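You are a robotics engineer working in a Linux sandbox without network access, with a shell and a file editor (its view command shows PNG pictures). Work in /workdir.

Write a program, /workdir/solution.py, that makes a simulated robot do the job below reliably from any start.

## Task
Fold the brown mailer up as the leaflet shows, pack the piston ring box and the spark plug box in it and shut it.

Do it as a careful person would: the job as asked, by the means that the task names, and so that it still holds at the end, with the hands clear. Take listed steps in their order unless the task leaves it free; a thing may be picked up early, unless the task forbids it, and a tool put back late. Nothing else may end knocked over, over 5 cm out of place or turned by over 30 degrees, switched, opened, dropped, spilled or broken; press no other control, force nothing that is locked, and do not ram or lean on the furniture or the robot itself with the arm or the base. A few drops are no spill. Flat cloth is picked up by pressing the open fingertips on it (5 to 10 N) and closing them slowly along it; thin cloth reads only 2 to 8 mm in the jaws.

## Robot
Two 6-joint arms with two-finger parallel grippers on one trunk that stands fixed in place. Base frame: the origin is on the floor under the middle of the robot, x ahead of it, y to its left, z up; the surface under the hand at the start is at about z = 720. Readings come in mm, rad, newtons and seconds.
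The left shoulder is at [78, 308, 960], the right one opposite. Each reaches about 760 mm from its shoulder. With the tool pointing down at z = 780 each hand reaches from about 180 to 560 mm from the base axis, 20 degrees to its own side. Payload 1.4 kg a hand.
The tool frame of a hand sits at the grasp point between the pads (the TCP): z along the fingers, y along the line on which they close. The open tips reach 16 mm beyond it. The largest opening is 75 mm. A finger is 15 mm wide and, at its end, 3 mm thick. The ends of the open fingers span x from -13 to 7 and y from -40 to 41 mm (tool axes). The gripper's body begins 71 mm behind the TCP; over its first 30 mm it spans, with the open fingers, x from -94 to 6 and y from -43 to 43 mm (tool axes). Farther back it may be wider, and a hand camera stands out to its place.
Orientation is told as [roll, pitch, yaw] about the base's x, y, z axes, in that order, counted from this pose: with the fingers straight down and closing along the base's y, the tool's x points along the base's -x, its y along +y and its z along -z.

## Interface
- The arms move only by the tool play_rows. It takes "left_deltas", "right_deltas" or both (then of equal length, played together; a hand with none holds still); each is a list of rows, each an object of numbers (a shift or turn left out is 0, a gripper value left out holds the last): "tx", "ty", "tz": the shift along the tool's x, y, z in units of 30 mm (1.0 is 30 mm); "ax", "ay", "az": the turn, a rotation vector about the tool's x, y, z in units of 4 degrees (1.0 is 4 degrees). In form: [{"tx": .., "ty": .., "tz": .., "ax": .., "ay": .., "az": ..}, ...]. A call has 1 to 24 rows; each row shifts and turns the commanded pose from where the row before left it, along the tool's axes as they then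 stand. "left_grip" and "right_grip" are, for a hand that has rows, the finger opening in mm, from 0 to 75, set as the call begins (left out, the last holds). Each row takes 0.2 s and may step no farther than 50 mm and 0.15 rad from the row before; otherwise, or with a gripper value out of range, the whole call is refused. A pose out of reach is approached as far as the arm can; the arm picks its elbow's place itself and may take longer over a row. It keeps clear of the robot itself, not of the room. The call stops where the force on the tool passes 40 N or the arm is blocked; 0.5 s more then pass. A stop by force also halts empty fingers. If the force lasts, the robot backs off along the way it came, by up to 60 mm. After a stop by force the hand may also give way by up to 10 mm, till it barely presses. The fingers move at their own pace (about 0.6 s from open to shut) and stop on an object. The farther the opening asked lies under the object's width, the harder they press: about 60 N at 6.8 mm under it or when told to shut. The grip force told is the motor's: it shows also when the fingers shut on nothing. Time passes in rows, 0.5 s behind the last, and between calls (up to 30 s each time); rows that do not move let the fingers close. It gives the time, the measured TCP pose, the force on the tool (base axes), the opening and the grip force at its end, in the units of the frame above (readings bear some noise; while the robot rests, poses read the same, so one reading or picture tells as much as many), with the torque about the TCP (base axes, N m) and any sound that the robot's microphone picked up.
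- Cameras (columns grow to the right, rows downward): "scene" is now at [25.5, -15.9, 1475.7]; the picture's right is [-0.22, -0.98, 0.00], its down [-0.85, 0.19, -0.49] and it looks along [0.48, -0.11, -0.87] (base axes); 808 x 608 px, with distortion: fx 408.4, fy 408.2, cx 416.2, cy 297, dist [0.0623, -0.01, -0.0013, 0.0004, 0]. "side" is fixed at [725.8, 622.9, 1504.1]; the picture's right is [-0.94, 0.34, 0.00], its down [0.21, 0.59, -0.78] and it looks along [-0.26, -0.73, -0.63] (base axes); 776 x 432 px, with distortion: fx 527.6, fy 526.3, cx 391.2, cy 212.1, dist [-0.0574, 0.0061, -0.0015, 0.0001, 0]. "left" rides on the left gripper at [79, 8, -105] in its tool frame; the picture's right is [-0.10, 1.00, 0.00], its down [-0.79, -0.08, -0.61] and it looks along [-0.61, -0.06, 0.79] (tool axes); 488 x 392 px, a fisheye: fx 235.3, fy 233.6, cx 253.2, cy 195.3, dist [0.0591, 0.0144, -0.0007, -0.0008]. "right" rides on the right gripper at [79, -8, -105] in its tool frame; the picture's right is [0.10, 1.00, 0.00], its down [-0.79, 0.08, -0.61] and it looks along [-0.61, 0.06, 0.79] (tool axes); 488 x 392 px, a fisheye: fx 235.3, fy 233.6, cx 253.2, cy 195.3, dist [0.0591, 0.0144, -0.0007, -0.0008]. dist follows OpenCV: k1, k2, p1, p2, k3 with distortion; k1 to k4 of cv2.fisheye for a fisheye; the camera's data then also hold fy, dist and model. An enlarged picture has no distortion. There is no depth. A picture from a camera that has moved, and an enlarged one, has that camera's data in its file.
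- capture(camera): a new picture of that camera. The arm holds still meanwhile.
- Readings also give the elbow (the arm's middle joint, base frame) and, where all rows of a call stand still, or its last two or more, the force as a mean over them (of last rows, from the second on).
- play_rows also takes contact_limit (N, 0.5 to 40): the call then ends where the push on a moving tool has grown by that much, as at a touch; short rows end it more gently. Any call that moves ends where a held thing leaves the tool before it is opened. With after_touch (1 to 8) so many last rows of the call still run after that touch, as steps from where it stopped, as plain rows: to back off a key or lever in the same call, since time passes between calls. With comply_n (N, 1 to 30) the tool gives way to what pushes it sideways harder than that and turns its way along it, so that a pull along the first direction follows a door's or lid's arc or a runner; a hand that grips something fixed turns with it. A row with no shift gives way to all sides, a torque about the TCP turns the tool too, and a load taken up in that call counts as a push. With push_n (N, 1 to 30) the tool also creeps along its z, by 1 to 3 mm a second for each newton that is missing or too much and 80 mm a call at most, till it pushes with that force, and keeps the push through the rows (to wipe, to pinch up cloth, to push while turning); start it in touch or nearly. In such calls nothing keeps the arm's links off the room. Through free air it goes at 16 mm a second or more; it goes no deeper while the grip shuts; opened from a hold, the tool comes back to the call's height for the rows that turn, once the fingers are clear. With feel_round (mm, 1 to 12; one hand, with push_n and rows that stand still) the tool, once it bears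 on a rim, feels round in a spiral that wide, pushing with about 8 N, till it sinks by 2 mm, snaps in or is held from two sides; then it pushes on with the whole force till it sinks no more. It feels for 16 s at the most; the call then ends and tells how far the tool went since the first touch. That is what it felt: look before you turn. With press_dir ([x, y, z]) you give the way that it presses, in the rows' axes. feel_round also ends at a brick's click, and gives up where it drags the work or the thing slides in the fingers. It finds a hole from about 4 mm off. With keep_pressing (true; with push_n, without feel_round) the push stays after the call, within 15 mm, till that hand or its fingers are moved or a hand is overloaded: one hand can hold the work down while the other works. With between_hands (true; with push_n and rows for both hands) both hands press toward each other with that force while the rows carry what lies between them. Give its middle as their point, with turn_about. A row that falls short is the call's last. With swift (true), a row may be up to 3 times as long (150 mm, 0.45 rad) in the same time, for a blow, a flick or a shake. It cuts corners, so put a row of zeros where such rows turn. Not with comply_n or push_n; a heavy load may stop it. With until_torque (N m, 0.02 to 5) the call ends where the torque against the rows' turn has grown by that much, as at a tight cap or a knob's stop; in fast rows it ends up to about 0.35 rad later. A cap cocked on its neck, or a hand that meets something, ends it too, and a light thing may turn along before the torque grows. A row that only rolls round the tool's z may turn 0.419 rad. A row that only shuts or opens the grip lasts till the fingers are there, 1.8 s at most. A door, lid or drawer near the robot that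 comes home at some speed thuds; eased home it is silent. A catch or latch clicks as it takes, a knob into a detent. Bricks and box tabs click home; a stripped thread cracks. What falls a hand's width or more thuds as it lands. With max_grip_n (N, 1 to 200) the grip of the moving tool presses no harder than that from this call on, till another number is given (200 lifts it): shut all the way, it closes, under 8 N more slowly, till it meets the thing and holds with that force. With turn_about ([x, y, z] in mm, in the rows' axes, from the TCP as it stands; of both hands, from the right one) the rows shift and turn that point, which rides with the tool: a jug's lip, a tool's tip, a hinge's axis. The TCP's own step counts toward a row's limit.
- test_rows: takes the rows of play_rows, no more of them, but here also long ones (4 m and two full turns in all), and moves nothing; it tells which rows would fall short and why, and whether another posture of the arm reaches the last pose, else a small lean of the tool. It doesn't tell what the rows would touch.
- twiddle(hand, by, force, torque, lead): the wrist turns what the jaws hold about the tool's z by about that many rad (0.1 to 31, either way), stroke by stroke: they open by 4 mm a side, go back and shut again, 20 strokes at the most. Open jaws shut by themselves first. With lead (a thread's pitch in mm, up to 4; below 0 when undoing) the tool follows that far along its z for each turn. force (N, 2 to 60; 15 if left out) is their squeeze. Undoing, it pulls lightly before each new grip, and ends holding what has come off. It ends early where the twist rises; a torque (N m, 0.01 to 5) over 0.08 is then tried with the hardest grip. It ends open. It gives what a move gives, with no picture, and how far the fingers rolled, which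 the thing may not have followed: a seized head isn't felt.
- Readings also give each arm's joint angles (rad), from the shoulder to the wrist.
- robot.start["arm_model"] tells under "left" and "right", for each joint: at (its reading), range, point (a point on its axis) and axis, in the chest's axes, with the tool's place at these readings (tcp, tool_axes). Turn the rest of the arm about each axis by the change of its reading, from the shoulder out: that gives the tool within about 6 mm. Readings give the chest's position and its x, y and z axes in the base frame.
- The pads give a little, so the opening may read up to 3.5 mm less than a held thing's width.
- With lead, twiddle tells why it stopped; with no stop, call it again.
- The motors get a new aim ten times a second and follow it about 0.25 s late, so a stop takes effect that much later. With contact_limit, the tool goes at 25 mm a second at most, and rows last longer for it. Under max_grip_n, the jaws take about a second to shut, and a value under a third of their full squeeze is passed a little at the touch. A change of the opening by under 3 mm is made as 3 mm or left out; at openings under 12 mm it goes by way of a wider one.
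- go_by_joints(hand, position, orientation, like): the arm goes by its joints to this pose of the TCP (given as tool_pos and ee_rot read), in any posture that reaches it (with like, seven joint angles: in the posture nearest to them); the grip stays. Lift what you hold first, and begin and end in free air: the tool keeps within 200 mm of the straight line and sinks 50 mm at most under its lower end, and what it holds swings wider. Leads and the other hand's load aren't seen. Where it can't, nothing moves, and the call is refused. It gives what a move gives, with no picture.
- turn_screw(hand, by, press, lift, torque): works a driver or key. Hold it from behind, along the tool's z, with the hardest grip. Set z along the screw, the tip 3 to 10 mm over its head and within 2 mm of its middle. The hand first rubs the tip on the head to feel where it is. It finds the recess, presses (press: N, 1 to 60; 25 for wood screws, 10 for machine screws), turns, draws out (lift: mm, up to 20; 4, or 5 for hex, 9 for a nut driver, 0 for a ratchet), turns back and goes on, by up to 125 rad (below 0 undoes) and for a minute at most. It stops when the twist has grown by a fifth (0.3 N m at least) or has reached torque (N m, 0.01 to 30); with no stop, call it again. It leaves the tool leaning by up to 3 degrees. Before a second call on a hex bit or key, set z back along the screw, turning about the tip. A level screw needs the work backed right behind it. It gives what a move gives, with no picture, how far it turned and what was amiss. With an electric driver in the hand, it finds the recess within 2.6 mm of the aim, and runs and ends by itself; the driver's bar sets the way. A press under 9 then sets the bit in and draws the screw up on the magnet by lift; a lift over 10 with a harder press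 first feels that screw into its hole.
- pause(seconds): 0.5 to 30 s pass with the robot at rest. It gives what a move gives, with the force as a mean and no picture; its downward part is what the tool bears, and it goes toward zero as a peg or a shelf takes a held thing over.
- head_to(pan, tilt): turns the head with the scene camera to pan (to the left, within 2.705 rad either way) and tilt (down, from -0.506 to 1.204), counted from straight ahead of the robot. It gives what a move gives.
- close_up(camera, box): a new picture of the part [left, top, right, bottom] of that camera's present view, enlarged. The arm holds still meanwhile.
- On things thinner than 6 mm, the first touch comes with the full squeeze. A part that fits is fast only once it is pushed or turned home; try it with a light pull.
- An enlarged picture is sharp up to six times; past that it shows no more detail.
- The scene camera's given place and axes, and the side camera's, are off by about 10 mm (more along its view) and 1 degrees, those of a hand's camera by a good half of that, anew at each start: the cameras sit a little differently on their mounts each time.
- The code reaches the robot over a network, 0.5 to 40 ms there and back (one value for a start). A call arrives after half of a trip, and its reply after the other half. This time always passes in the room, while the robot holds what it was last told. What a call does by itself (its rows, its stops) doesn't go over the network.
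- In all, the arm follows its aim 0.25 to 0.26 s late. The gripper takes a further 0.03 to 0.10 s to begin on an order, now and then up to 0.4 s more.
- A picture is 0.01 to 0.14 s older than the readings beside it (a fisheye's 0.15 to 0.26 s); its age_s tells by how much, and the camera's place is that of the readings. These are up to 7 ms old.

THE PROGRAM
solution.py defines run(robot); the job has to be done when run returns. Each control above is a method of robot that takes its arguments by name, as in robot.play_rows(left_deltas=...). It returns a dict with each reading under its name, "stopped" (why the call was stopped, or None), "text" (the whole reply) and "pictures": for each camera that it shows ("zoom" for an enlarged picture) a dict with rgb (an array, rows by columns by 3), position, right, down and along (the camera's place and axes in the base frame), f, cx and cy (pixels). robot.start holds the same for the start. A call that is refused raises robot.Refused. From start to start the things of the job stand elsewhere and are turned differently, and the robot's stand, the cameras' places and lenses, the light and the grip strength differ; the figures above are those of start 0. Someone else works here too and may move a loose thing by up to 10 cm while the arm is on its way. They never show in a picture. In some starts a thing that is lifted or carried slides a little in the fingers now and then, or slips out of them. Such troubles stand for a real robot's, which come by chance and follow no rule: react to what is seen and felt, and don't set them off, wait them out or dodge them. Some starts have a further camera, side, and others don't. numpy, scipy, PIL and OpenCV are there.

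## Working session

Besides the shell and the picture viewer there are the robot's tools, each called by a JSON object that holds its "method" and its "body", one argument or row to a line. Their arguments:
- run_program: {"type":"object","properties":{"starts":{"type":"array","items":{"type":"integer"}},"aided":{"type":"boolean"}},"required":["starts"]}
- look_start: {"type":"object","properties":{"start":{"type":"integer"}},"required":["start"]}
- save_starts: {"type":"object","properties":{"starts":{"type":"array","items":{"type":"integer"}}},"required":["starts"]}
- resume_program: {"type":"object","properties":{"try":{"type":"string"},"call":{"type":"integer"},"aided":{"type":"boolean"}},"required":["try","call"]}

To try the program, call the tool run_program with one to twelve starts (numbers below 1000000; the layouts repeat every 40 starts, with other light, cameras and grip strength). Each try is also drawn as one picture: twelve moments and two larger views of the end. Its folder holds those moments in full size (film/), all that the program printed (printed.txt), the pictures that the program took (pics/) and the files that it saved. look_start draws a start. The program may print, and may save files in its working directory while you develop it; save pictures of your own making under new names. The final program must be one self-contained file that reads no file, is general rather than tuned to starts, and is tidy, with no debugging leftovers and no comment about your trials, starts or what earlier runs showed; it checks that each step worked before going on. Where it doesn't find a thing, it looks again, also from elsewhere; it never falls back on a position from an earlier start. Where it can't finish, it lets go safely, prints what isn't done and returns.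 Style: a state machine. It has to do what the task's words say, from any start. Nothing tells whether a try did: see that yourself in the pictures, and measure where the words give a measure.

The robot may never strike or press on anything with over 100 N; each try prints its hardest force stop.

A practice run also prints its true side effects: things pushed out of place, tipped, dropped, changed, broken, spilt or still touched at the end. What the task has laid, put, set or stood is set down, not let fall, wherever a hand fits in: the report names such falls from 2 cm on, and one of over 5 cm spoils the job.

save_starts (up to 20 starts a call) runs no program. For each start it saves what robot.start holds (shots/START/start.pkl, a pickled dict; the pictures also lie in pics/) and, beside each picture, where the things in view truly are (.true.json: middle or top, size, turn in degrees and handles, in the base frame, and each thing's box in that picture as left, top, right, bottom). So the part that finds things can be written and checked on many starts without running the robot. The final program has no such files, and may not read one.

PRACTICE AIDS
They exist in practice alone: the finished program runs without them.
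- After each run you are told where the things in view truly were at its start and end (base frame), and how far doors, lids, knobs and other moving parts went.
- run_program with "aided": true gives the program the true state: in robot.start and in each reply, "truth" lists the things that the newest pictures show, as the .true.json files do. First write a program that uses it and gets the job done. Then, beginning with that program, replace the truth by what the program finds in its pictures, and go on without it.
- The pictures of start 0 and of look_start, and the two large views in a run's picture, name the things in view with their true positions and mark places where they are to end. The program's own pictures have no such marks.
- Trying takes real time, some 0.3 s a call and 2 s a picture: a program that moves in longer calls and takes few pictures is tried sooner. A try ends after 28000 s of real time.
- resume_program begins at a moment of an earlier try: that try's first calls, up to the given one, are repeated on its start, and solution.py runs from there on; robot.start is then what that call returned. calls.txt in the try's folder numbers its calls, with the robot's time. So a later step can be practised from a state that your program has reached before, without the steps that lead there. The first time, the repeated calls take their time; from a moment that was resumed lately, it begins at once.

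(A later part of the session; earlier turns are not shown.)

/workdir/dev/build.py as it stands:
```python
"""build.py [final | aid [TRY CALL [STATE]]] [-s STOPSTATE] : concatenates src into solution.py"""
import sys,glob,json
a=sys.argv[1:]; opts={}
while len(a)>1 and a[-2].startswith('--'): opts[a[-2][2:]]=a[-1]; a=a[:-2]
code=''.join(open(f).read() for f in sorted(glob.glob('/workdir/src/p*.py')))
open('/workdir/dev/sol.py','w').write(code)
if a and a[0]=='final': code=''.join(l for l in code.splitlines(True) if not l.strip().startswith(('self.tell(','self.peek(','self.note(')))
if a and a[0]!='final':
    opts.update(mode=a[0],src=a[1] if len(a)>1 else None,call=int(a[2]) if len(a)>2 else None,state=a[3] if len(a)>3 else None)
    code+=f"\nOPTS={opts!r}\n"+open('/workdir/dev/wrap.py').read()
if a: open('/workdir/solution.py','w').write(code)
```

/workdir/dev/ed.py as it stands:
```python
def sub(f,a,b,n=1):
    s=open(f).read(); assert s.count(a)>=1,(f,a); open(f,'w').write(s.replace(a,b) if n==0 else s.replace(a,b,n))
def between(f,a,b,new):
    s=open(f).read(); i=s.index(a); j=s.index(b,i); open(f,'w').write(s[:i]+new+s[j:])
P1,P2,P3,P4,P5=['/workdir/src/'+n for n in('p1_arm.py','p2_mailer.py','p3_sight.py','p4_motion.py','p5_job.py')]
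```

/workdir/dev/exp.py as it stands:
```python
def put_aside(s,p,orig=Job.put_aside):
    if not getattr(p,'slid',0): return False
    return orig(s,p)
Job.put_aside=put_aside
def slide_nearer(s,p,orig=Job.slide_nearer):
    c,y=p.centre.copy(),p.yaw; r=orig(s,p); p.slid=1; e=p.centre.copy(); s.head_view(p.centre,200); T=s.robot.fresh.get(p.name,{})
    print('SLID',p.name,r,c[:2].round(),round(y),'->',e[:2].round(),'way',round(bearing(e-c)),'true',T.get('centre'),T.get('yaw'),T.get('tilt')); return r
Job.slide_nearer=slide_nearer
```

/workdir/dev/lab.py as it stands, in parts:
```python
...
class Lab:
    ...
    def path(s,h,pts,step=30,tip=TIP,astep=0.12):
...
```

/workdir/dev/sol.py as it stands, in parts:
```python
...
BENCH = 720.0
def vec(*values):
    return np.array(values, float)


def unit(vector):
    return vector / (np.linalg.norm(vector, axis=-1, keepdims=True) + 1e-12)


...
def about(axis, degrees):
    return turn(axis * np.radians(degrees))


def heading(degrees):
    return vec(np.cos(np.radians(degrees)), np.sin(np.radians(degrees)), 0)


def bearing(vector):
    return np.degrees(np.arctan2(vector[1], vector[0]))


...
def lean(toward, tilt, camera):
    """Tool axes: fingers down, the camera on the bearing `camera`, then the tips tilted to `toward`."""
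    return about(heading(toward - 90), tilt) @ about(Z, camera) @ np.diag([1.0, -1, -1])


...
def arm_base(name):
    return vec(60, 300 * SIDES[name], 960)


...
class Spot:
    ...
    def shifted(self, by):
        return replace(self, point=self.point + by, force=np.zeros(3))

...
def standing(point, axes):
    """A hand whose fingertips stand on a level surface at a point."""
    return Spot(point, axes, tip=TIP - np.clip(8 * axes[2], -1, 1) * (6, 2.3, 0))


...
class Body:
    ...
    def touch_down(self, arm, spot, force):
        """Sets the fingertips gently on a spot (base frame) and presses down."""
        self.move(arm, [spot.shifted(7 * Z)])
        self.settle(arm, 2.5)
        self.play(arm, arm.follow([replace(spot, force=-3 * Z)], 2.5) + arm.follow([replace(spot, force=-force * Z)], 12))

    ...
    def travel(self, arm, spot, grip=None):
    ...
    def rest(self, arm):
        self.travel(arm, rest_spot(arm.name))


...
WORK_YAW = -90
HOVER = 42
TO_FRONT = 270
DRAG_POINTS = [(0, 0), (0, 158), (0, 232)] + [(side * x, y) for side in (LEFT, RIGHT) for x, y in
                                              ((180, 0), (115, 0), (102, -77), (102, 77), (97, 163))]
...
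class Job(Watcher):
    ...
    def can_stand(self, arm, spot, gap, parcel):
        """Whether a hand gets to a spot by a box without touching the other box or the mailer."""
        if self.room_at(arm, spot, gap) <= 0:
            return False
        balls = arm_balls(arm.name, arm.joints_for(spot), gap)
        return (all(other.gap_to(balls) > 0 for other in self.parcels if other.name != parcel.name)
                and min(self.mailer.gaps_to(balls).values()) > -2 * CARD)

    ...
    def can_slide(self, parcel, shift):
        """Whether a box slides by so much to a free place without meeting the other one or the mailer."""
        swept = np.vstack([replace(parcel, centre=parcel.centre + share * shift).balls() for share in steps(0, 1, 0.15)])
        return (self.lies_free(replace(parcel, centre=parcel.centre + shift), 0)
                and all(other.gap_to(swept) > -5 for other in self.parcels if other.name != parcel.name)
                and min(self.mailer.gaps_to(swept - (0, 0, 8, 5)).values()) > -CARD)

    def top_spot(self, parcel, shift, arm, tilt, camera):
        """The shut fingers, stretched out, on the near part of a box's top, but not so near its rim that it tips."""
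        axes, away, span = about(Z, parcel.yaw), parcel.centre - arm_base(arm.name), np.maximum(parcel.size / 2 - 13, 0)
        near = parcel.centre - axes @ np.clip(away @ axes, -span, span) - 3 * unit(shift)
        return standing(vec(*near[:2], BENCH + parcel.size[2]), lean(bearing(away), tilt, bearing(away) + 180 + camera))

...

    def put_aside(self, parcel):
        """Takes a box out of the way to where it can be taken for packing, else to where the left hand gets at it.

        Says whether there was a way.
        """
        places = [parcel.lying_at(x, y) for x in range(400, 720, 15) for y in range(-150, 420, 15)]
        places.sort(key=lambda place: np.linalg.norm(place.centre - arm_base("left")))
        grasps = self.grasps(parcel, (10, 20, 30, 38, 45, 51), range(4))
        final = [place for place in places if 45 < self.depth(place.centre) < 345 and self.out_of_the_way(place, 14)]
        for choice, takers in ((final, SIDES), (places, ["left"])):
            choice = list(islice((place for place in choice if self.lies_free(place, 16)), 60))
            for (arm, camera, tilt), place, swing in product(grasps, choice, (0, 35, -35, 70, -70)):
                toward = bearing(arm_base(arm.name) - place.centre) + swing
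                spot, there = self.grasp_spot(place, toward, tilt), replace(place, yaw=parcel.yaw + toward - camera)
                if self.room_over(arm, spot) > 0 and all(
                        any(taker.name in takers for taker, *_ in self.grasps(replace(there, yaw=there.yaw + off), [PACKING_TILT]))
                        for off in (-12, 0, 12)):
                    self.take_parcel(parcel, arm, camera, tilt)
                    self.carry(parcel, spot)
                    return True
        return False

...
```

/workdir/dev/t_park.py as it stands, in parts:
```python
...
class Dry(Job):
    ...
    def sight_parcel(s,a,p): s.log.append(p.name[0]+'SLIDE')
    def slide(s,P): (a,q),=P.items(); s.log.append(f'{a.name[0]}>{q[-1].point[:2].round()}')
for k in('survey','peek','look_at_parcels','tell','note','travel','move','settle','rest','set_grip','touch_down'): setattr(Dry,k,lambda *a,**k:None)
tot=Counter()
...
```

```bash
cd /workdir; cat dev/lg.sh; sh dev/lg.sh 089_start42 84 96 | cut -c1-260; echo; sh dev/lg.sh 089_start3 284 302 | cut -c1-260; echo;  sh dev/lg.sh 089_start49 53 64 | cut -c1-260; head -24 runs/089_start42/trace.txt | cut -c1-200
```

```text
#!/bin/bash
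awk -v a=$2 -v b=$3 '{k=substr($1,2)+0} k>=a&&k<=b' /workdir/runs/$1/log.txt | sed 's/| lead.*//; s/ff \[0. 0. 0.\] //; s/  */ /g' | cut -c1-170
[84] r n15 goal [-97. 241.6 62. ] miss [ 0.9 -1.5 -2.6] rot [ 0.2 -0.2 -0.1] F [ 0.4 -0. 0.3] g 0.0 39.2 oF 0 
[86] r n3 goal [-99.3 243.7 27. ] miss [ 1.1 -0.4 0.1] rot [ 0.2 -0.2 -0.2] F [-0.9 1.5 0. ] g 0.0 39.1 oF 0 
[87] r n4 goal [-99.3 243.7 20. ] ff [ 0. 0. -6.] miss [ 3.5 -2.4 -5. ] rot [-0.7 -0.5 -0.2] F [ 0.2 -2.6 6.3] g 0.0 38.6 oF -1 
[88] r n21 goal [-210.6 115.2 20. ] ff [-2.2 -2.5 -6. ] miss [-12.7 0.3 10.3] rot [0.7 1.9 1.4] F [2.2 4. 3.2] g 0.0 39.1 oF 0 
[89] r n4 goal [-197.9 114.9 50. ] miss [-2.8 -1.3 1.7] rot [ 0.1 0.3 -0. ] F [ 1.4 -1.8 -0.6] g 0.0 39.0 oF 0 
[90] r n16 goal [ 238.1 -143.9 185. ] miss [-0.7 0.7 0.1] rot [-0.2 -0.1 -0. ] F [0.1 1.4 0.3] g 0.0 39.2 oF 0 
[96] r n15 goal [-97.4 241.5 62. ] miss [ 1.7 0. -2.7] rot [-0.2 -0.1 -0. ] F [ 1.7 -3. 0.6] g 0.0 39.1 oF 1 

[284] r n17 goal [-262.1 97.5 58. ] miss [ 1.3 -1.7 -0.3] rot [-0.3 -0.2 0.2] F [ 6.1 -2.1 1.9] g 0.0 46.0 oF 0 
[285] sight r 0.52 corr [-1.1 0.2 2.2]
[286] r n3 goal [-266. 98.8 23. ] miss [-0.5 -1.2 -0.3] rot [-0.2 0.1 0.2] F [ 3.3 -0.1 1.7] g 0.0 46.4 oF 0 
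[287] r n4 goal [-266. 98.8 16. ] ff [ 0. 0. -6.] miss [ 1.9 -1. -1.3] rot [-0.1 -0.1 0.2] F [ 2.4 -0.8 6.1] g 0.0 46.0 oF 0 
[288] r n21 goal [-293. -69. 16.] ff [-0.5 -3.3 -6. ] miss [-11.8 -17.6 10.7] rot [-1.8 2.8 2.6] F [3.6 4.6 6.2] g 0.0 45.5 oF 0 
[289] r n6 goal [-281.2 -51.5 46. ] miss [-0.7 -1.6 6.9] rot [-0.4 0.7 0.2] F [ 0. 0.2 -2.9] g 0.0 45.9 oF 0 
[290] r n24 goal [272.5 119.4 185. ] miss [0.9 0.8 1.2] rot [0. 0.2 0.1] F [-1.6 2.1 0.4] g 0.0 45.8 oF 0 
[296] r n17 goal [-261.5 97.6 58. ] miss [ 1.3 -1.9 -3. ] rot [-0.4 -0.3 0.2] F [ 4.1 -1. 0.4] g 0.0 45.6 oF -1 
[297] sight r 0.52 corr [-0.7 -0.4 1. ]
[298] r n3 goal [-267.2 99.1 23. ] miss [ 1.9 -0.7 -1.5] rot [-0.4 -0.1 0. ] F [ 4.8 -2.5 0.5] g 0.0 45.6 oF 0 
[299] r n1 goal [-267.2 99.1 23. ] miss [0.6 1.4 3. ] rot [ 0.1 0.1 -0.1] F [ 0.6 -0.2 0.2] g 0.0 46.1 oF 0 
[300] r n4 goal [-267.2 99.1 16. ] ff [ 0. 0. -6.] miss [ 3.2 2.2 -1.1] rot [ 0.2 -0.4 -0.1] F [ 3.3 -0.6 7.2] g 0.0 46.4 oF 0 
[301] r n21 goal [-294.1 -68.7 16. ] ff [-0.5 -3.3 -6. ] miss [ -28.3 -139.6 9.4] rot [ 1.7 1.6 -1.8] F [ 4.5 -2.2 1.5] g 0.0 0.1 oF -1 
[302] r n2 goal [-267.9 64.8 4.3] miss [0.7 0.7 0.4] rot [ 0.2 -0.2 -0.1] F [ 0.4 0.5 -0.3] g 20.2 0.1 oF 0 

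[54] r n17 goal [-215.2 210.6 62. ] miss [ 1. -1.8 -2.2] rot [-0.2 -0.3 0.1] F [ 2.6 -2.6 -0.2] g 0.0 33.6 oF 0 
[56] r n3 goal [-214.2 208.5 27. ] miss [ 0. -0.8 -2.7] rot [-0.4 -0.2 0.1] F [ 3.4 -2.5 1.3] g 0.0 33.0 oF 1 
[57] r n1 goal [-214.2 208.5 27. ] miss [1.1 1.4 2.6] rot [0.5 0. 0.1] F [ 2.7 -1.8 0.5] g 0.0 33.2 oF 0 
[58] r n1 goal [-214.2 208.5 27. ] miss [0.1 0.3 3.4] rot [-0.3 0.4 -1. ] F [-1.1 2. -0.6] g 0.0 32.9 oF 0 
[59] r n1 goal [-214.2 208.5 27. ] miss [0.4 0.6 1.5] rot [ 0.1 0. -0.1] F [-5.2 4.1 -2.6] g 0.0 32.9 oF 0 
[60] r n4 goal [-214.2 208.5 20. ] ff [ 0. 0. -6.] miss [-1.9 3.7 1.3] rot [ 0.6 0.7 -0.3] F [-0.9 1.6 8.4] g 0.0 33.2 oF 1 
[61] r n21 goal [-275.2 49.8 20. ] ff [-1.2 -3.1 -6. ] miss [4. 2.9 0.8] rot [ 0.6 -0.4 -0.7] F [0. 2.7 4.7] g 0.0 33.0 oF 1 
[62] r n5 goal [-279.2 46.9 50. ] miss [-1.4 -0.1 2.7] rot [0.2 0.5 0.2] F [ 0.1 0.7 -2.2] g 0.0 32.7 oF -1 
[63] r n18 goal [242. 39.4 185. ] miss [0.2 0.1 0.3] rot [-0. 0.1 -0.2] F [-0.5 1.1 -0.9] g 0.0 33.1 oF 0 
== [0] find 02:54:37 t=0 cpu=1
[5] LOOK 0.93 box 426,-179,0 -89 t0 | 
[6] LOOK 0.97 box 426,-179,0 -89 t0 | 
[8] LOOK 0.95 box 426,-179,0 -89 t0 | 
[9] sight l 0.90 corr [ 9.9 21.9  3.2]
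[11] LOOK 0.96 box 426,-179,0 -89 t0 | 
[15] LOOK 0.95 box 426,-179,0 -89 t0 | 
[16] sight r 0.93 corr [-5.  15.1  2. ]
[18] LOOK 0.96 box 426,-179,0 -89 t0 | 
edge 0.0 310 target [400.  10. 720.] [(array([422., 165., 728.]), -62), (array([624.,  40., 730.]), -82)]
== [25] park 02:55:25 t=34 cpu=13
   [27] parcel from hand 1.26 [ 2.9  2.  -1.3] 0.0
   [30] TEXT left hand out of reach, approached as far as the arm can: row 21 (row 21: the arm would meet the robot's body; short by 6.0 mm and 0.0 rad)
Setback in park: left hand out of reach, approached as far as the arm can: row 21 (row 21: the arm would meet the robot's body; short by 6.0 mm and 0.0 rad)
== [30] recover 02:55:35 t=48 cpu=14
[38] LOOK 0.97 box 426,-179,0 -89 t0 | 
== [42] park 02:55:47 t=58 cpu=16
[44] sight r 0.00 corr [0. 0. 0.]
   [44] parcel from hand 1.27 [-7.  11.8  2. ] -1.0
SLID piston ring box True [340. 274.] -61 -> [342. 335.] way 88 true [335.0, 275.0, 728.0] -62.0 0
   [57] parcel from hand 1.31 [0.5 1.3 0. ] 0.0
   [60] gripped l goal [-451.4  -83.1    6.1] miss [-0.2 -0.6  1. ] F [0.7 0.3 3.5] gap 54.2 14.3
   [64] down l goal [-554.1  -20.3    6.1] miss [-0.5  5.3  0.8] F [ 0.4 -2.1  4.8] gap 54.2 14.1
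[72] sight l 0.82 corr [1.3 5.4 7.5]
```

```bash
cd /workdir; python3 - <<'EOF'
import sys; sys.path.insert(0,'dev')
from ed import *
between(P5,"    def top_spot(self","    def put_aside",'''    def top_spot(self, parcel, shift, arm, tilt):
        """The shut fingers, stretched out, on the near part of a box's top, but not so near its rim that it tips."""
        axes, away, span = about(Z, parcel.yaw), parcel.centre - arm_base(arm.name), np.maximum(parcel.size / 2 - 13, 0)
        near = parcel.centre - axes @ np.clip(away @ axes, -span, span) - 3 * unit(shift)
        return standing(vec(*near[:2], BENCH + parcel.size[2]), lean(bearing(away), tilt, bearing(away) + 180))

    def slide_nearer(self, parcel):
        """A fingertip slides a box that no hand can take toward the left hand; says whether there was a way."""
        shifts = [length * heading(way) for length in (50, 90, 130, 170) for way in range(0, 360, 20)]
        shifts = sorted((shift for shift in shifts if self.can_slide(parcel, shift)),
                        key=lambda shift: np.linalg.norm(parcel.centre + shift - HANDY))
        for shift, tilt, arm in product(shifts, (30, 40, 48, 54), self.arms.values()):
            spot = self.top_spot(parcel, shift, arm, tilt)
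            if all(self.can_stand(arm, spot.shifted(by), 0, parcel) for by in (0 * Z, HOVER * Z, shift / 2, shift)):
                self.note("slide", arm.name, tilt)
                self.travel(arm, spot.shifted(HOVER * Z), grip=0)
                self.sight_parcel(arm, parcel)
                spot = self.top_spot(parcel, shift, arm, tilt)
                self.touch_down(arm, spot, 6)
                self.slide({arm: [spot.shifted(share * shift) for share in np.linspace(0, 1, 21)]})
                parcel.centre = parcel.centre + shift
                self.rest(arm)
                return True
        return False

''')
sub(P5,"HOVER = 42\n","HOVER = 42\nHANDY = vec(520, 180, BENCH)        # where the left hand takes a box most easily\n")
sub('dev/t_park.py',"    def slide(s,P)","    def note(s,*a): s.log.append(str(a[-1]))\n    def slide(s,P)")
sub('dev/t_park.py',"'tell','note',","'tell',")
sub('dev/t_park.py',"        was=f","        if A[1]=='0' and k==0: p.centre=c\n        was=f")
EOF
cd dev; export OMP_NUM_THREADS=1; time (timeout 570 python3 t_park.py 6 0 $(seq 0 14) -v > /tmp/a.txt & timeout 570 python3 t_park.py 6 0 $(seq 15 29) -v > /tmp/b.txt; wait); cat /tmp/a.txt /tmp/b.txt | grep "SLIDE\|Counter\|box"
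```

```text
Traceback (most recent call last):
  File "/workdir/dev/t_park.py", line 26, in <module>
    try: j.park(); r='ok'
         ~~~~~~^^
  File "<string>", line 1731, in park
  File "<string>", line 1731, in <genexpr>
  File "<string>", line 6, in slide_nearer
  File "<string>", line 1210, in head_view
AttributeError: 'Dry' object has no attribute 'head'
Traceback (most recent call last):
  File "/workdir/dev/t_park.py", line 26, in <module>
    try: j.park(); r='ok'
         ~~~~~~^^
  File "<string>", line 1731, in park
  File "<string>", line 1731, in <genexpr>
  File "<string>", line 6, in slide_nearer
  File "<string>", line 1210, in head_view
AttributeError: 'Dry' object has no attribute 'head'

real	0m1.105s
user	0m1.758s
sys	0m0.134s
```

```bash
cd /workdir/dev; mv exp.py exp_slide.py; : > exp.py; export OMP_NUM_THREADS=1; time (timeout 570 python3 t_park.py 6 0 $(seq 0 14) -v > /tmp/a.txt & timeout 570 python3 t_park.py 6 0 $(seq 15 29) -v > /tmp/b.txt; wait); cat /tmp/a.txt /tmp/b.txt | grep "SLIDE\|Counter\|box"
```

```text
0/0 p [573. -90.] d275 gap 140 other [645.  56.] pl >636,300 40 sSLIDE l>[518. 193.] sl >637,195 | ok 4s
0/2 p [581.  -1.] d217 gap 13 other [645.  56.] pl >637,300 40 sSLIDE l>[518. 193.] sl >637,195 | ok 3s
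0/4 p [640. -93.] d325 gap 74 other [645.  56.] pr >398,57 pl >637,300 40 sSLIDE l>[518. 193.] sl >637,195 | ok 5s
0/5 s [695.  43.] d268 gap 101 other [573. -90.] pl >636,300 48 sSLIDE l>[568. 180.] sl >637,195 | ok 3s
2/0 p [416. 168.] d110 gap 135 other [618.  41.] pl >398,375 30 sSLIDE l>[531. 215.] sl >503,405 | ok 1s
2/2 p [476. 128.] d170 gap 90 other [618.  41.] pl >398,375 30 sSLIDE l>[531. 215.] sl >503,405 | ok 1s
2/3 s [645. -48.] d339 gap 234 other [416. 168.] pl >398,375 40 sSLIDE r>[565.  68.] sl >502,404 | ok 1s
2/4 p [429.  89.] d123 gap 133 other [618.  41.] pl >398,375 30 sSLIDE l>[531. 215.] sl >503,405 | ok 1s
2/5 s [643. -47.] d337 gap 232 other [416. 168.] pl >398,375 40 sSLIDE r>[564.  68.] sl >502,404 | ok 1s
3/0 p [723. -55.] d295 gap 69 other [560.  61.] sl >637,210 54 pSLIDE r>[570.  52.] pl >637,121 | ok 2s
3/1 s [646.  79.] d146 gap 81 other [723. -55.] 54 pSLIDE r>[662. -25.] 48 pSLIDE r>[532.  84.] pl >637,210 | ok 2s
3/2 p [743.  31.] d248 gap 100 other [560.  61.] sl >637,210 | the piston ring box is out of reach 2s
3/3 s [603. 104.] d98 gap 128 other [723. -55.] sl >637,210 54 pSLIDE r>[570.  52.] pl >637,121 | ok 2s
3/5 s [530.  97.] d51 gap 169 other [723. -55.] sl >637,210 54 pSLIDE r>[570.  52.] pl >637,121 | ok 2s
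4/3 s [572. 153.] d169 gap 13 other [631. 113.] pl >621,375 30 sSLIDE l>[528. 169.] sl >637,270 | ok 4s
4/5 s [557. 137.] d169 gap 23 other [631. 113.] pl >621,375 30 sSLIDE l>[527. 186.] sl >637,270 | ok 4s
9/1 s [663. -66.] d328 gap 65 other [538.  17.] pl >637,300 40 sSLIDE r>[556.  96.] sl >637,195 | ok 3s
10/4 p [697. -40.] d297 gap 92 other [558.  60.] sl >637,240 48 pSLIDE r>[589. 110.] pl >637,151 | ok 3s
13/4 p [689.  25.] d314 gap 203 other [447. 148.] sl >637,300 48 pSLIDE l>[549. 154.] pl >637,210 | ok 3s
Counter({('ok', 'far'): 65, ('ok', 'near'): 24, ('the piston ring box is out of reach', 'far'): 1})
16/0 p [495. 162.] d96 gap 101 other [677.  36.] pl >637,300 48 sSLIDE l>[520. 141.] sl >637,195 | ok 3s
16/2 p [551. 202.] d107 gap 135 other [677.  36.] pl >637,300 48 sSLIDE l>[520. 141.] sl >637,195 | ok 3s
16/3 s [727.  26.] d356 gap 188 other [495. 162.] pl >637,300 54 sSLIDE l>[570. 132.] sl >637,195 | ok 3s
16/4 p [543. 132.] d151 gap 84 other [677.  36.] pl >637,300 48 sSLIDE l>[520. 141.] sl >637,195 | ok 3s
19/3 s [646. -81.] d271 gap 16 other [646.  19.] pr >427,13 pl >637,225 40 sSLIDE r>[547.  89.] sl >637,121 | ok 4s
20/5 s [723. -61.] d292 gap 173 other [519.  36.] pl >637,195 54 sSLIDE r>[581.  20.] sr >517,73 sl >637,76 | ok 3s
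26/2 p [ 710. -134.] d346 gap 188 other [506.  18.] sl >637,211 48 pSLIDE r>[605.   0.] pl >637,121 | ok 3s
Counter({('ok', 'far'): 65, ('ok', 'near'): 25})
real	3m17.253s
user	6m25.240s
sys	0m0.221s
```

```bash
cd /workdir; sed -n '5,$p' dev/exp_slide.py > dev/exp.py; python3 dev/build.py aid --stop drag --patience 1; : > dev/exp.py
```

```text
(no output)
```

{"method": "run_program", "body": {
  "starts": [42,3,83,56],
  "aided": true
}}

```text
start 42: the program ran to its end; ended at 106 s after 64 calls; force stops 0; side effects: none; picture: runs/090_start42/film.png
truly, at the start (base frame, mm): brown mailer middle [426.0, -179.0, 721.0], turned -89.0 degrees; piston ring box middle [416.0, 168.0, 728.0], turned -63.0 degrees; brown mailer inside top [430.0, -179.0, 723.0], turned -89.0 degrees; spark plug box middle [618.0, 41.0, 730.0], turned -83.0 degrees; brown mailer front wall middle [347.0, -180.0, 721.0], turned to 0.0 degrees (shut 90.0, open 0.0); brown mailer right front ear middle [349.0, -284.0, 721.0], turned to -0.0 degrees (shut 90.0, open 0.0); brown mailer right outer wall middle [428.0, -294.0, 721.0], turned to -0.0 degrees (shut 90.0, open 0.0); brown mailer right wall top middle [428.0, -327.0, 721.0], turned to -0.0 degrees (shut 90.0, open 0.0); brown mailer back wall middle [506.0, -177.0, 721.0], turned to -0.0 degrees (shut 90.0, open 0.0); brown mailer right back ear middle [506.0, -282.0, 721.0], turned to 0.0 degrees (shut 90.0, open 0.0); brown mailer left front ear middle [346.0, -75.0, 721.0], turned to -0.0 degrees (shut 90.0, open 0.0); brown mailer right inner wall middle [429.0, -359.0, 721.0], turned to -0.0 degrees (shut 90.0, open 0.0); brown mailer left outer wall middle [425.0, -63.0, 721.0], turned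 to -0.0 degrees (shut 90.0, open 0.0); brown mailer left back ear middle [503.0, -73.0, 721.0], turned to 0.0 degrees (shut 90.0, open 0.0); brown mailer left wall top middle [424.0, -30.0, 721.0], turned to -0.0 degrees (shut 90.0, open 0.0); brown mailer lid middle [585.0, -176.0, 721.0], turned to -0.0 degrees (shut 90.0, open 0.0)
truly, at the end (base frame, mm): brown mailer middle [426.0, -179.0, 721.0], turned -89.0 degrees; piston ring box middle [385.0, 375.0, 728.0], turned 14.0 degrees; brown mailer inside top [430.0, -179.0, 723.0], turned -89.0 degrees; spark plug box middle [494.0, 377.0, 730.0], turned 10.0 degrees; brown mailer right front ear middle [349.0, -284.0, 721.0], turned to -0.0 degrees (shut 90.0, open 0.0); brown mailer right inner wall middle [429.0, -359.0, 721.0], turned to -0.0 degrees (shut 90.0, open 0.0); brown mailer right wall top middle [428.0, -327.0, 721.0], turned to -0.0 degrees (shut 90.0, open 0.0); brown mailer right outer wall middle [428.0, -294.0, 721.0], turned to -0.0 degrees (shut 90.0, open 0.0); brown mailer front wall middle [347.0, -180.0, 721.0], turned to 0.0 degrees (shut 90.0, open 0.0); brown mailer right back ear middle [506.0, -282.0, 721.0], turned to 0.0 degrees (shut 90.0, open 0.0); brown mailer back wall middle [506.0, -177.0, 721.0], turned to -0.0 degrees (shut 90.0, open 0.0); brown mailer right lid wing middle [586.0, -272.0, 721.0], turned to 0.0 degrees (shut 90.0, open 0.0); brown mailer left front ear middle [346.0, -75.0, 721.0], turned to -0.0 degrees (shut 90.0, open 0.0); brown mailer left outer wall middle [425.0, -63.0, 721.0], turned to -0.0 degrees (shut 90.0, open 0.0); brown mailer lid middle [585.0, -176.0, 721.0], turned to -0.0 degrees (shut 90.0, open 0.0); spark plug middle [627.0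, -627.0, 728.0], turned -40.0 degrees
truly, parts that move: brown mailer front wall turns from 90 (shut) to 0 (open) degrees: 0 at the start, 0 to 0 on the way, 0 at the end; brown mailer right front ear turns from 90 (shut) to 0 (open) degrees: -0 at the start, -0 to -0 on the way, -0 at the end; brown mailer right outer wall turns from 90 (shut) to 0 (open) degrees: -0 at the start, -0 to -0 on the way, -0 at the end; brown mailer right wall top turns from 90 (shut) to 0 (open) degrees: -0 at the start, -0 to -0 on the way, -0 at the end; brown mailer back wall turns from 90 (shut) to 0 (open) degrees: -0 at the start, -0 to -0 on the way, -0 at the end; brown mailer right back ear turns from 90 (shut) to 0 (open) degrees: 0 at the start, 0 to 0 on the way, 0 at the end; brown mailer left front ear turns from 90 (shut) to 0 (open) degrees: -0 at the start, -0 to -0 on the way, -0 at the end; brown mailer right inner wall turns from 90 (shut) to 0 (open) degrees: -0 at the start, -0 to -0 on the way, -0 at the end
== [0] find 03:09:22 t=0 cpu=1
[5] LOOK 0.93 box 426,-179,0 -89 t0 | 
[6] LOOK 0.97 box 426,-179,0 -89 t0 | 
[8] LOOK 0.95 box 426,-179,0 -89 t0 | 
[9] sight l 0.89 corr [ 9.6 21.9  3.1]
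[11] LOOK 0.96 box 426,-179,0 -89 t0 | 
[15] LOOK 0.95 box 426,-179,0 -89 t0 | 
[16] sight r 0.93 corr [-4.7 15.2  1.9]
[18] LOOK 0.96 box 426,-179,0 -89 t0 | 
edge 0.0 310 target [400.  10. 720.] [(array([422., 165., 728.]), -62), (array([624.,  40., 730.]), -82)]
== [25] park 03:10:10 t=36 cpu=15
   [27] parcel from hand 1.29 [-0.2  0.8 -0.7] 0.0
   [30] gripped l goal [-342.1   -4.5    5.4] miss [-0.4  1.1  1.2] F [ 0.3 -0.9  0.8] gap 54.2 13.9
   [34] down l goal [-555.4  -20.6    6.1] miss [0.2 4.9 0.1] F [ 1.6 -2.3  3.5] gap 54.2 14.3
   [40] slide left 40
   [42] parcel from hand 1.3 [ 2.6 -1.2 -2. ] 0.0
   [51] parcel from hand 1.45 [-0.1  0.8  1.3] 1.0
   [54] gripped l goal [-363.4  115.9    7.4] miss [ 1.4 -1.3  2. ] F [-0.  -1.7  1.5] gap 23.4 13.4
   [58] down l goal [-553.4   85.     6.1] miss [ 1.4  3.  -1.5] F [ 1.2 -1.2  5.2] gap 23.4 12.9
== [64] stop before drag 03:11:08 t=106 cpu=21
END 64 drag 03:11:08 cpu=21

start 3: the program ran to its end; ended at 380 s after 206 calls; force stops 2, the hardest at 40 N; side effects: none; picture: runs/090_start3/film.png
truly, at the start (base frame, mm): brown mailer middle [435.0, -150.0, 721.0], turned -140.0 degrees; piston ring box middle [723.0, -55.0, 728.0], turned 37.0 degrees; brown mailer inside top [438.0, -154.0, 723.0], turned -140.0 degrees; spark plug box middle [560.0, 61.0, 730.0], turned -41.0 degrees; brown mailer right wall top middle [321.0, -245.0, 721.0], turned to -0.0 degrees (shut 90.0, open 0.0); brown mailer right outer wall middle [346.0, -224.0, 721.0], turned to -0.0 degrees (shut 90.0, open 0.0); brown mailer right inner wall middle [297.0, -266.0, 721.0], turned to -0.0 degrees (shut 90.0, open 0.0); brown mailer right back ear middle [405.0, -278.0, 721.0], turned to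 0.0 degrees (shut 90.0, open 0.0); brown mailer right front ear middle [305.0, -157.0, 721.0], turned to -0.0 degrees (shut 90.0, open 0.0); brown mailer right lid wing middle [463.0, -334.0, 721.0], turned to 0.0 degrees (shut 90.0, open 0.0); brown mailer back wall middle [487.0, -212.0, 721.0], turned to -0.0 degrees (shut 90.0, open 0.0); brown mailer front wall middle [384.0, -89.0, 721.0], turned to 0.0 degrees (shut 90.0, open 0.0); brown mailer lid middle [537.0, -272.0, 721.0], turned to -0.0 degrees (shut 90.0, open 0.0); lapping stick middle [491.0, -440.0, 729.0], turned -127.0 degrees; brown mailer left back ear middle [566.0, -144.0, 721.0], turned to 0.0 degrees (shut 90.0, open 0.0); brown mailer left outer wall middle [524.0, -77.0, 721.0], turned to -0.0 degrees (shut 90.0, open 0.0)
truly, at the end (base frame, mm): brown mailer middle [435.0, -150.0, 721.0], turned -140.0 degrees; piston ring box middle [723.0, -55.0, 728.0], turned 37.0 degrees; brown mailer inside top [438.0, -154.0, 723.0], turned -140.0 degrees; spark plug box middle [642.0, 219.0, 730.0], turned -8.0 degrees; spark plug middle [248.0, -569.0, 728.0], turned -85.0 degrees; brown mailer right inner wall middle [297.0, -266.0, 721.0], turned to -0.0 degrees (shut 90.0, open 0.0); brown mailer right wall top middle [321.0, -245.0, 721.0], turned to -0.0 degrees (shut 90.0, open 0.0); brown mailer right back ear middle [405.0, -278.0, 721.0], turned to 0.0 degrees (shut 90.0, open 0.0); wire brush middle [403.0, -544.0, 740.0], turned -60.0 degrees; brown mailer right lid wing middle [463.0, -334.0, 721.0], turned to 0.0 degrees (shut 90.0, open 0.0); lapping stick middle [491.0, -440.0, 729.0], turned -127.0 degrees; brown mailer right outer wall middle [346.0, -224.0, 721.0], turned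 to -0.0 degrees (shut 90.0, open 0.0); brown mailer right front ear middle [305.0, -157.0, 721.0], turned to -0.0 degrees (shut 90.0, open 0.0); brown mailer back wall middle [487.0, -212.0, 721.0], turned to -0.0 degrees (shut 90.0, open 0.0); brown mailer lid middle [537.0, -272.0, 721.0], turned to -0.0 degrees (shut 90.0, open 0.0); brown mailer tuck flap middle [584.0, -330.0, 721.0], turned to -0.0 degrees (shut 90.0, open 0.0)
truly, parts that move: brown mailer right wall top turns from 90 (shut) to 0 (open) degrees: -0 at the start, -0 to -0 on the way, -0 at the end; brown mailer right outer wall turns from 90 (shut) to 0 (open) degrees: -0 at the start, -0 to -0 on the way, -0 at the end; brown mailer right inner wall turns from 90 (shut) to 0 (open) degrees: -0 at the start, -0 to -0 on the way, -0 at the end; brown mailer right back ear turns from 90 (shut) to 0 (open) degrees: 0 at the start, 0 to 0 on the way, 0 at the end; brown mailer right front ear turns from 90 (shut) to 0 (open) degrees: -0 at the start, -0 to -0 on the way, -0 at the end; brown mailer right lid wing turns from 90 (shut) to 0 (open) degrees: 0 at the start, 0 to 0 on the way, 0 at the end; brown mailer back wall turns from 90 (shut) to 0 (open) degrees: -0 at the start, -0 to -0 on the way, -0 at the end; brown mailer front wall turns from 90 (shut) to 0 (open) degrees: 0 at the start, 0 to 0 on the way, 0 at the end
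] gap 23.4 12.7
   [37] down l goal [-399.  -143.2    7. ] miss [-2.2  3.9  2.3] F [ 1.6 -0.1  3.7] gap 23.4 12.8
   [43] slide right 48
[45] sight r 0.47 corr [-4.5  0.6  8.2]
   [45] parcel from hand 1.17 [  0.2  -0.5 -12.7] 0.0
   [54] slide right 48
[56] sight r 0.47 corr [-4.3  1.   8.1]
   [56] parcel from hand 1.17 [  0.7  -0.1 -12.7] 0.0
   [65] slide right 48
[67] sight r 0.47 corr [-4.4  0.7  8.1]
   [67] parcel from hand 1.18 [  0.8  -0.4 -12.7] 0.0
   [76] slide right 48
[78] sight r 0.47 corr [-4.4 -0.3  8. ]
   [78] parcel from hand 1.19 [  1.4  -1.3 -12.7] 0.0
   [87] slide right 48
[89] sight r 0.47 corr [-4.4  0.7  8.2]
   [89] parcel from hand 1.18 [  1.1  -0.  -13.3] 1.0
   [99] slide right 48
[101] sight r 0.47 corr [-4.4 -0.   7.9]
   [101] parcel from hand 1.19 [  0.4  -1.  -12. ] 0.0
   [110] slide right 48
[112] sight r 0.47 corr [-4.1  0.6  7.5]
   [112] parcel from hand 1.18 [  1.1  -0.2 -12. ] 0.0
   [115] STOP stopped in row 4 (right hand): the force on the tool passed its limit at 40 N (the readings are from after the stop); the commanded pose is now the measured one
[115] Setback in park: stopped in row 4 (right hand): the force on the tool passed its limit at 40 N (the readings are from after the stop); the commanded pose is now the measured one
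== [115] recover 03:12:35 t=209 cpu=38
[124] LOOK 0.96 box 435,-150,0 -140 t0 | 
== [126] park 03:12:45 t=222 cpu=39
   [126] slide right 48
[128] sight r 0.50 corr [-4.5  0.5  8.3]
   [128] parcel from hand 1.21 [ 4.4  1.1 -4. ] 0.0
   [138] slide right 48
   [140] parcel from hand 1.2 [ 4.6  1.4 -3.3] 0.0
   [149] slide right 48
   [151] parcel from hand 1.23 [ 5.4  1.9 -4. ] 0.0
   [160] slide right 48
   [162] parcel from hand 1.22 [ 4.5  1.9 -4. ] 0.0
   [171] slide right 48
   [173] parcel from hand 1.21 [ 4.6  1.9 -3.3] 0.0
   [182] slide right 48
   [184] parcel from hand 1.19 [ 4.3  2.  -3.3] 0.0
   [193] slide right 48
   [195] parcel from hand 1.21 [ 4.2  1.9 -3.3] 0.0
   [198] STOP stopped in row 4 (right hand): the force on the tool passed its limit at 40 N (the readings are from after the stop); the commanded pose is now the measured one
[198] Setback in park: stopped in row 4 (right hand): the force on the tool passed its limit at 40 N (the readings are from after the stop); the commanded pose is now the measured one
Not done: back wall, front wall, left ears, right ears, right side, left side, pack, tuck flap, first wing, second wing, shut
END 206 park 03:15:03 cpu=60

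start 83: the program ran to its end; ended at 335 s after 186 calls; force stops 2, the hardest at 40 N; side effects: none; picture: runs/090_start83/film.png
truly, at the start (base frame, mm): brown mailer middle [435.0, -150.0, 721.0], turned -140.0 degrees; piston ring box middle [723.0, -55.0, 728.0], turned 37.0 degrees; brown mailer inside top [438.0, -154.0, 723.0], turned -140.0 degrees; spark plug box middle [560.0, 61.0, 730.0], turned -41.0 degrees; brown mailer right wall top middle [321.0, -245.0, 721.0], turned to -0.0 degrees (shut 90.0, open 0.0); brown mailer right outer wall middle [346.0, -224.0, 721.0], turned to -0.0 degrees (shut 90.0, open 0.0); brown mailer right inner wall middle [297.0, -266.0, 721.0], turned to -0.0 degrees (shut 90.0, open 0.0); brown mailer right front ear middle [305.0, -157.0, 721.0], turned to -0.0 degrees (shut 90.0, open 0.0); brown mailer right back ear middle [405.0, -278.0, 721.0], turned to 0.0 degrees (shut 90.0, open 0.0); brown mailer front wall middle [384.0, -89.0, 721.0], turned to 0.0 degrees (shut 90.0, open 0.0); brown mailer back wall middle [487.0, -212.0, 721.0], turned to -0.0 degrees (shut 90.0, open 0.0); brown mailer right lid wing middle [463.0, -334.0, 721.0], turned to 0.0 degrees (shut 90.0, open 0.0); brown mailer lid middle [537.0, -272.0, 721.0], turned to -0.0 degrees (shut 90.0, open 0.0); brown mailer left front ear middle [466.0, -23.0, 721.0], turned to -0.0 degrees (shut 90.0, open 0.0); lapping stick middle [491.0, -440.0, 729.0], turned -127.0 degrees; brown mailer left outer wall middle [524.0, -77.0, 721.0], turned to -0.0 degrees (shut 90.0, open 0.0)
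truly, at the end (base frame, mm): brown mailer middle [435.0, -150.0, 721.0], turned -140.0 degrees; piston ring box middle [724.0, -52.0, 728.0], turned 37.0 degrees; brown mailer inside top [438.0, -154.0, 723.0], turned -140.0 degrees; spark plug box middle [640.0, 218.0, 730.0], turned -9.0 degrees; spark plug middle [248.0, -569.0, 728.0], turned -85.0 degrees; brown mailer right inner wall middle [297.0, -266.0, 721.0], turned to -0.0 degrees (shut 90.0, open 0.0); brown mailer right wall top middle [321.0, -245.0, 721.0], turned to -0.0 degrees (shut 90.0, open 0.0); wire brush middle [403.0, -544.0, 740.0], turned -60.0 degrees; brown mailer right back ear middle [405.0, -278.0, 721.0], turned to 0.0 degrees (shut 90.0, open 0.0); brown mailer right lid wing middle [463.0, -334.0, 721.0], turned to 0.0 degrees (shut 90.0, open 0.0); lapping stick middle [491.0, -440.0, 729.0], turned -127.0 degrees; brown mailer right outer wall middle [346.0, -224.0, 721.0], turned to -0.0 degrees (shut 90.0, open 0.0); brown mailer right front ear middle [305.0, -157.0, 721.0], turned to -0.0 degrees (shut 90.0, open 0.0); brown mailer back wall middle [487.0, -212.0, 721.0], turned to -0.0 degrees (shut 90.0, open 0.0); brown mailer lid middle [537.0, -272.0, 721.0], turned to -0.0 degrees (shut 90.0, open 0.0); brown mailer tuck flap middle [584.0, -330.0, 721.0], turned to -0.0 degrees (shut 90.0, open 0.0)
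truly, parts that move: brown mailer right wall top turns from 90 (shut) to 0 (open) degrees: -0 at the start, -0 to -0 on the way, -0 at the end; brown mailer right outer wall turns from 90 (shut) to 0 (open) degrees: -0 at the start, -0 to -0 on the way, -0 at the end; brown mailer right inner wall turns from 90 (shut) to 0 (open) degrees: -0 at the start, -0 to -0 on the way, -0 at the end; brown mailer right front ear turns from 90 (shut) to 0 (open) degrees: -0 at the start, -0 to -0 on the way, -0 at the end; brown mailer right back ear turns from 90 (shut) to 0 (open) degrees: 0 at the start, 0 to 0 on the way, 0 at the end; brown mailer front wall turns from 90 (shut) to 0 (open) degrees: 0 at the start, 0 to 0 on the way, 0 at the end; brown mailer back wall turns from 90 (shut) to 0 (open) degrees: -0 at the start, -0 to -0 on the way, -0 at the end; brown mailer right lid wing turns from 90 (shut) to 0 (open) degrees: 0 at the start, 0 to 0 on the way, 0 at the end
1.2] gap 23.6 9.9
   [35] down l goal [-398.8 -141.5    7. ] miss [-2.7  4.9  3. ] F [ 4.  -4.7  4.3] gap 23.6 10.2
   [41] slide right 48
[43] sight r 0.00 corr [0. 0. 0.]
   [43] parcel from hand 1.23 [  0.9  -2.  -12.7] 0.0
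   [52] slide right 48
[54] sight r 0.00 corr [0. 0. 0.]
   [54] parcel from hand 1.23 [  1.5  -1.6 -12.7] -1.0
   [63] slide right 48
[65] sight r 0.00 corr [0. 0. 0.]
   [65] parcel from hand 1.21 [  1.   -1.7 -12.7] -1.0
   [74] slide right 48
[76] sight r 0.29 corr [-4.5  0.1  8.3]
   [76] parcel from hand 1.21 [  0.7  -2.1 -12.7] -1.0
   [87] slide right 48
[89] sight r 0.47 corr [-4.6  0.1  8.4]
   [89] parcel from hand 1.21 [  0.7  -2.6 -12. ] -1.0
   [99] slide right 48
[101] sight r 0.23 corr [-4.4  0.1  8.2]
   [101] parcel from hand 1.21 [  1.   -1.6 -13.3] 0.0
   [110] slide right 48
[112] sight r 0.29 corr [-4.6  0.1  8.5]
   [112] parcel from hand 1.21 [  1.3  -1.7 -13.3] 0.0
   [117] STOP stopped in row 4 (right hand): the force on the tool passed its limit at 40 N (the readings are from after the stop); the commanded pose is now the measured one
[117] Setback in park: stopped in row 4 (right hand): the force on the tool passed its limit at 40 N (the readings are from after the stop); the commanded pose is now the measured one
== [117] recover 03:12:41 t=210 cpu=37
[126] LOOK 0.96 box 435,-150,0 -140 t0 | 
== [128] park 03:12:51 t=222 cpu=38
   [128] slide right 48
[130] sight r 0.00 corr [0. 0. 0.]
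   [130] parcel from hand 0.84 [-7.5 -2.6 -9.3] 0.0
   [139] slide right 48
[141] sight r 0.00 corr [0. 0. 0.]
   [141] parcel from hand 1.22 [  1.9  -1.2 -14. ] 0.0
   [150] slide right 48
[152] sight r 0.08 corr [-3.8  0.2  7.1]
   [152] parcel from hand 1.2 [  1.6  -2.  -12.7] 0.0
   [162] slide right 48
[164] sight r 0.08 corr [-4.5  0.2  8.4]
   [164] parcel from hand 1.22 [  1.1  -1.5 -13.3] 0.0
   [173] slide right 48
[175] sight r 0.45 corr [-4.7  0.2  8.7]
   [175] parcel from hand 1.21 [  1.2  -1.5 -13.3] 0.0
   [178] STOP stopped in row 4 (right hand): the force on the tool passed its limit at 40 N (the readings are from after the stop); the commanded pose is now the measured one
[178] Setback in park: stopped in row 4 (right hand): the force on the tool passed its limit at 40 N (the readings are from after the stop); the commanded pose is now the measured one
Not done: back wall, front wall, left ears, right ears, right side, left side, pack, tuck flap, first wing, second wing, shut
END 186 park 03:14:28 cpu=53

start 56: the program ran to its end; ended at 111 s after 65 calls; force stops 0; side effects: none; picture: runs/090_start56/film.png
truly, at the start (base frame, mm): brown mailer middle [329.0, -86.0, 721.0], turned -112.0 degrees; piston ring box middle [495.0, 162.0, 728.0], turned 86.0 degrees; brown mailer inside top [332.0, -88.0, 723.0], turned -112.0 degrees; spark plug box middle [677.0, 36.0, 730.0], turned 4.0 degrees; brown mailer back wall middle [403.0, -116.0, 721.0], turned to -0.0 degrees (shut 90.0, open 0.0); brown mailer right back ear middle [363.0, -212.0, 721.0], turned to 0.0 degrees (shut 90.0, open 0.0); brown mailer right outer wall middle [286.0, -194.0, 721.0], turned to -0.0 degrees (shut 90.0, open 0.0); brown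 mailer lid middle [476.0, -145.0, 721.0], turned to -0.0 degrees (shut 90.0, open 0.0); brown mailer right lid wing middle [440.0, -234.0, 721.0], turned to 0.0 degrees (shut 90.0, open 0.0); brown mailer right wall top middle [274.0, -224.0, 721.0], turned to -0.0 degrees (shut 90.0, open 0.0); brown mailer left back ear middle [440.0, -18.0, 721.0], turned to 0.0 degrees (shut 90.0, open 0.0); brown mailer front wall middle [254.0, -57.0, 721.0], turned to 0.0 degrees (shut 90.0, open 0.0); brown mailer right front ear middle [217.0, -154.0, 721.0], turned to -0.0 degrees (shut 90.0, open 0.0); brown mailer left outer wall middle [371.0, 21.0, 721.0], turned to -0.0 degrees (shut 90.0, open 0.0); brown mailer right inner wall middle [262.0, -254.0, 721.0], turned to -0.0 degrees (shut 90.0, open 0.0); brown mailer left lid wing middle [511.0, -56.0, 721.0], turned to 0.0 degrees (shut 90.0, open 0.0)
truly, at the end (base frame, mm): brown mailer middle [329.0, -86.0, 721.0], turned -112.0 degrees; piston ring box middle [640.0, 297.0, 728.0], turned 180.0 degrees; brown mailer inside top [332.0, -88.0, 723.0], turned -112.0 degrees; spark plug box middle [641.0, 194.0, 730.0], turned -12.0 degrees; wire brush middle [297.0, -509.0, 740.0], turned -60.0 degrees; lapping stick middle [385.0, -405.0, 729.0], turned -127.0 degrees; brown mailer right inner wall middle [262.0, -254.0, 721.0], turned to -0.0 degrees (shut 90.0, open 0.0); spark plug middle [142.0, -533.0, 728.0], turned -85.0 degrees; piston middle [453.0, -566.0, 743.0], turned -105.0 degrees; brown mailer right wall top middle [274.0, -224.0, 721.0], turned to -0.0 degrees (shut 90.0, open 0.0); brown mailer right back ear middle [363.0, -212.0, 721.0], turned to 0.0 degrees (shut 90.0, open 0.0); brown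 mailer right outer wall middle [286.0, -194.0, 721.0], turned to -0.0 degrees (shut 90.0, open 0.0); brown mailer right lid wing middle [440.0, -234.0, 721.0], turned to 0.0 degrees (shut 90.0, open 0.0); head nut middle [228.0, -688.0, 729.0], turned -135.0 degrees; steel rinsing cup middle [396.0, -693.0, 758.0], turned -135.0 degrees; brown mailer right front ear middle [217.0, -154.0, 721.0], turned to -0.0 degrees (shut 90.0, open 0.0)
truly, parts that move: brown mailer back wall turns from 90 (shut) to 0 (open) degrees: -0 at the start, -0 to -0 on the way, -0 at the end; brown mailer right back ear turns from 90 (shut) to 0 (open) degrees: 0 at the start, 0 to 0 on the way, 0 at the end; brown mailer right outer wall turns from 90 (shut) to 0 (open) degrees: -0 at the start, -0 to -0 on the way, -0 at the end; brown mailer lid turns from 90 (shut) to 0 (open) degrees: -0 at the start, -0 to -0 on the way, -0 at the end; brown mailer right lid wing turns from 90 (shut) to 0 (open) degrees: 0 at the start, 0 to 0 on the way, 0 at the end; brown mailer right wall top turns from 90 (shut) to 0 (open) degrees: -0 at the start, -0 to -0 on the way, -0 at the end; brown mailer left back ear turns from 90 (shut) to 0 (open) degrees: 0 at the start, 0 to 0 on the way, 0 at the end; brown mailer front wall turns from 90 (shut) to 0 (open) degrees: 0 at the start, 0 to 0 on the way, 0 at the end
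== [0] find 03:09:24 t=0 cpu=1
[5] LOOK 0.94 box 329,-86,0 -112 t0 | 
[6] LOOK 0.97 box 329,-86,0 -112 t0 | 
[8] LOOK 0.95 box 329,-86,0 -112 t0 | 
[9] sight l 0.82 corr [-10.5  -9.2   0.6]
[11] LOOK 0.96 box 329,-86,0 -112 t0 | 
[15] LOOK 0.96 box 329,-86,0 -112 t0 | 
[18] LOOK 0.96 box 329,-86,0 -112 t0 | 
edge -44.5 151 target [400.  10. 720.] [(array([489., 163., 728.]), 87), (array([674.,  38., 730.]), 4)]
== [25] park 03:10:11 t=38 cpu=15
   [27] parcel from hand 1.19 [-1.  -0.4 -1.3] 0.0
   [30] gripped l goal [-285.7   63.2    5.7] miss [-1.  -2.1  0. ] F [-0.6  1.   2.3] gap 54.1 12.6
   [34] down l goal [-475.3  157.8    7. ] miss [-2.7  4.7  3.8] F [0.6 2.3 3.3] gap 54.2 12.7
   [40] slide left 40
   [42] parcel from hand 1.11 [ 2.6 -1.6 -3.3] -1.0
   [52] parcel from hand 1.41 [ 0.7  0.9 -1.3] 0.0
   [55] gripped l goal [-302.4  128.9    5.7] miss [-0.4 -0.3 -1.6] F [ 0.8 -1.7  3. ] gap 23.3 13.9
   [59] down l goal [-376.6  196.9    7. ] miss [-0.8  4.2  2.9] F [ 1.7 -3.6  5. ] gap 23.3 14.3
== [65] stop before drag 03:11:14 t=111 cpu=22
END 65 drag 03:11:14 cpu=22
```

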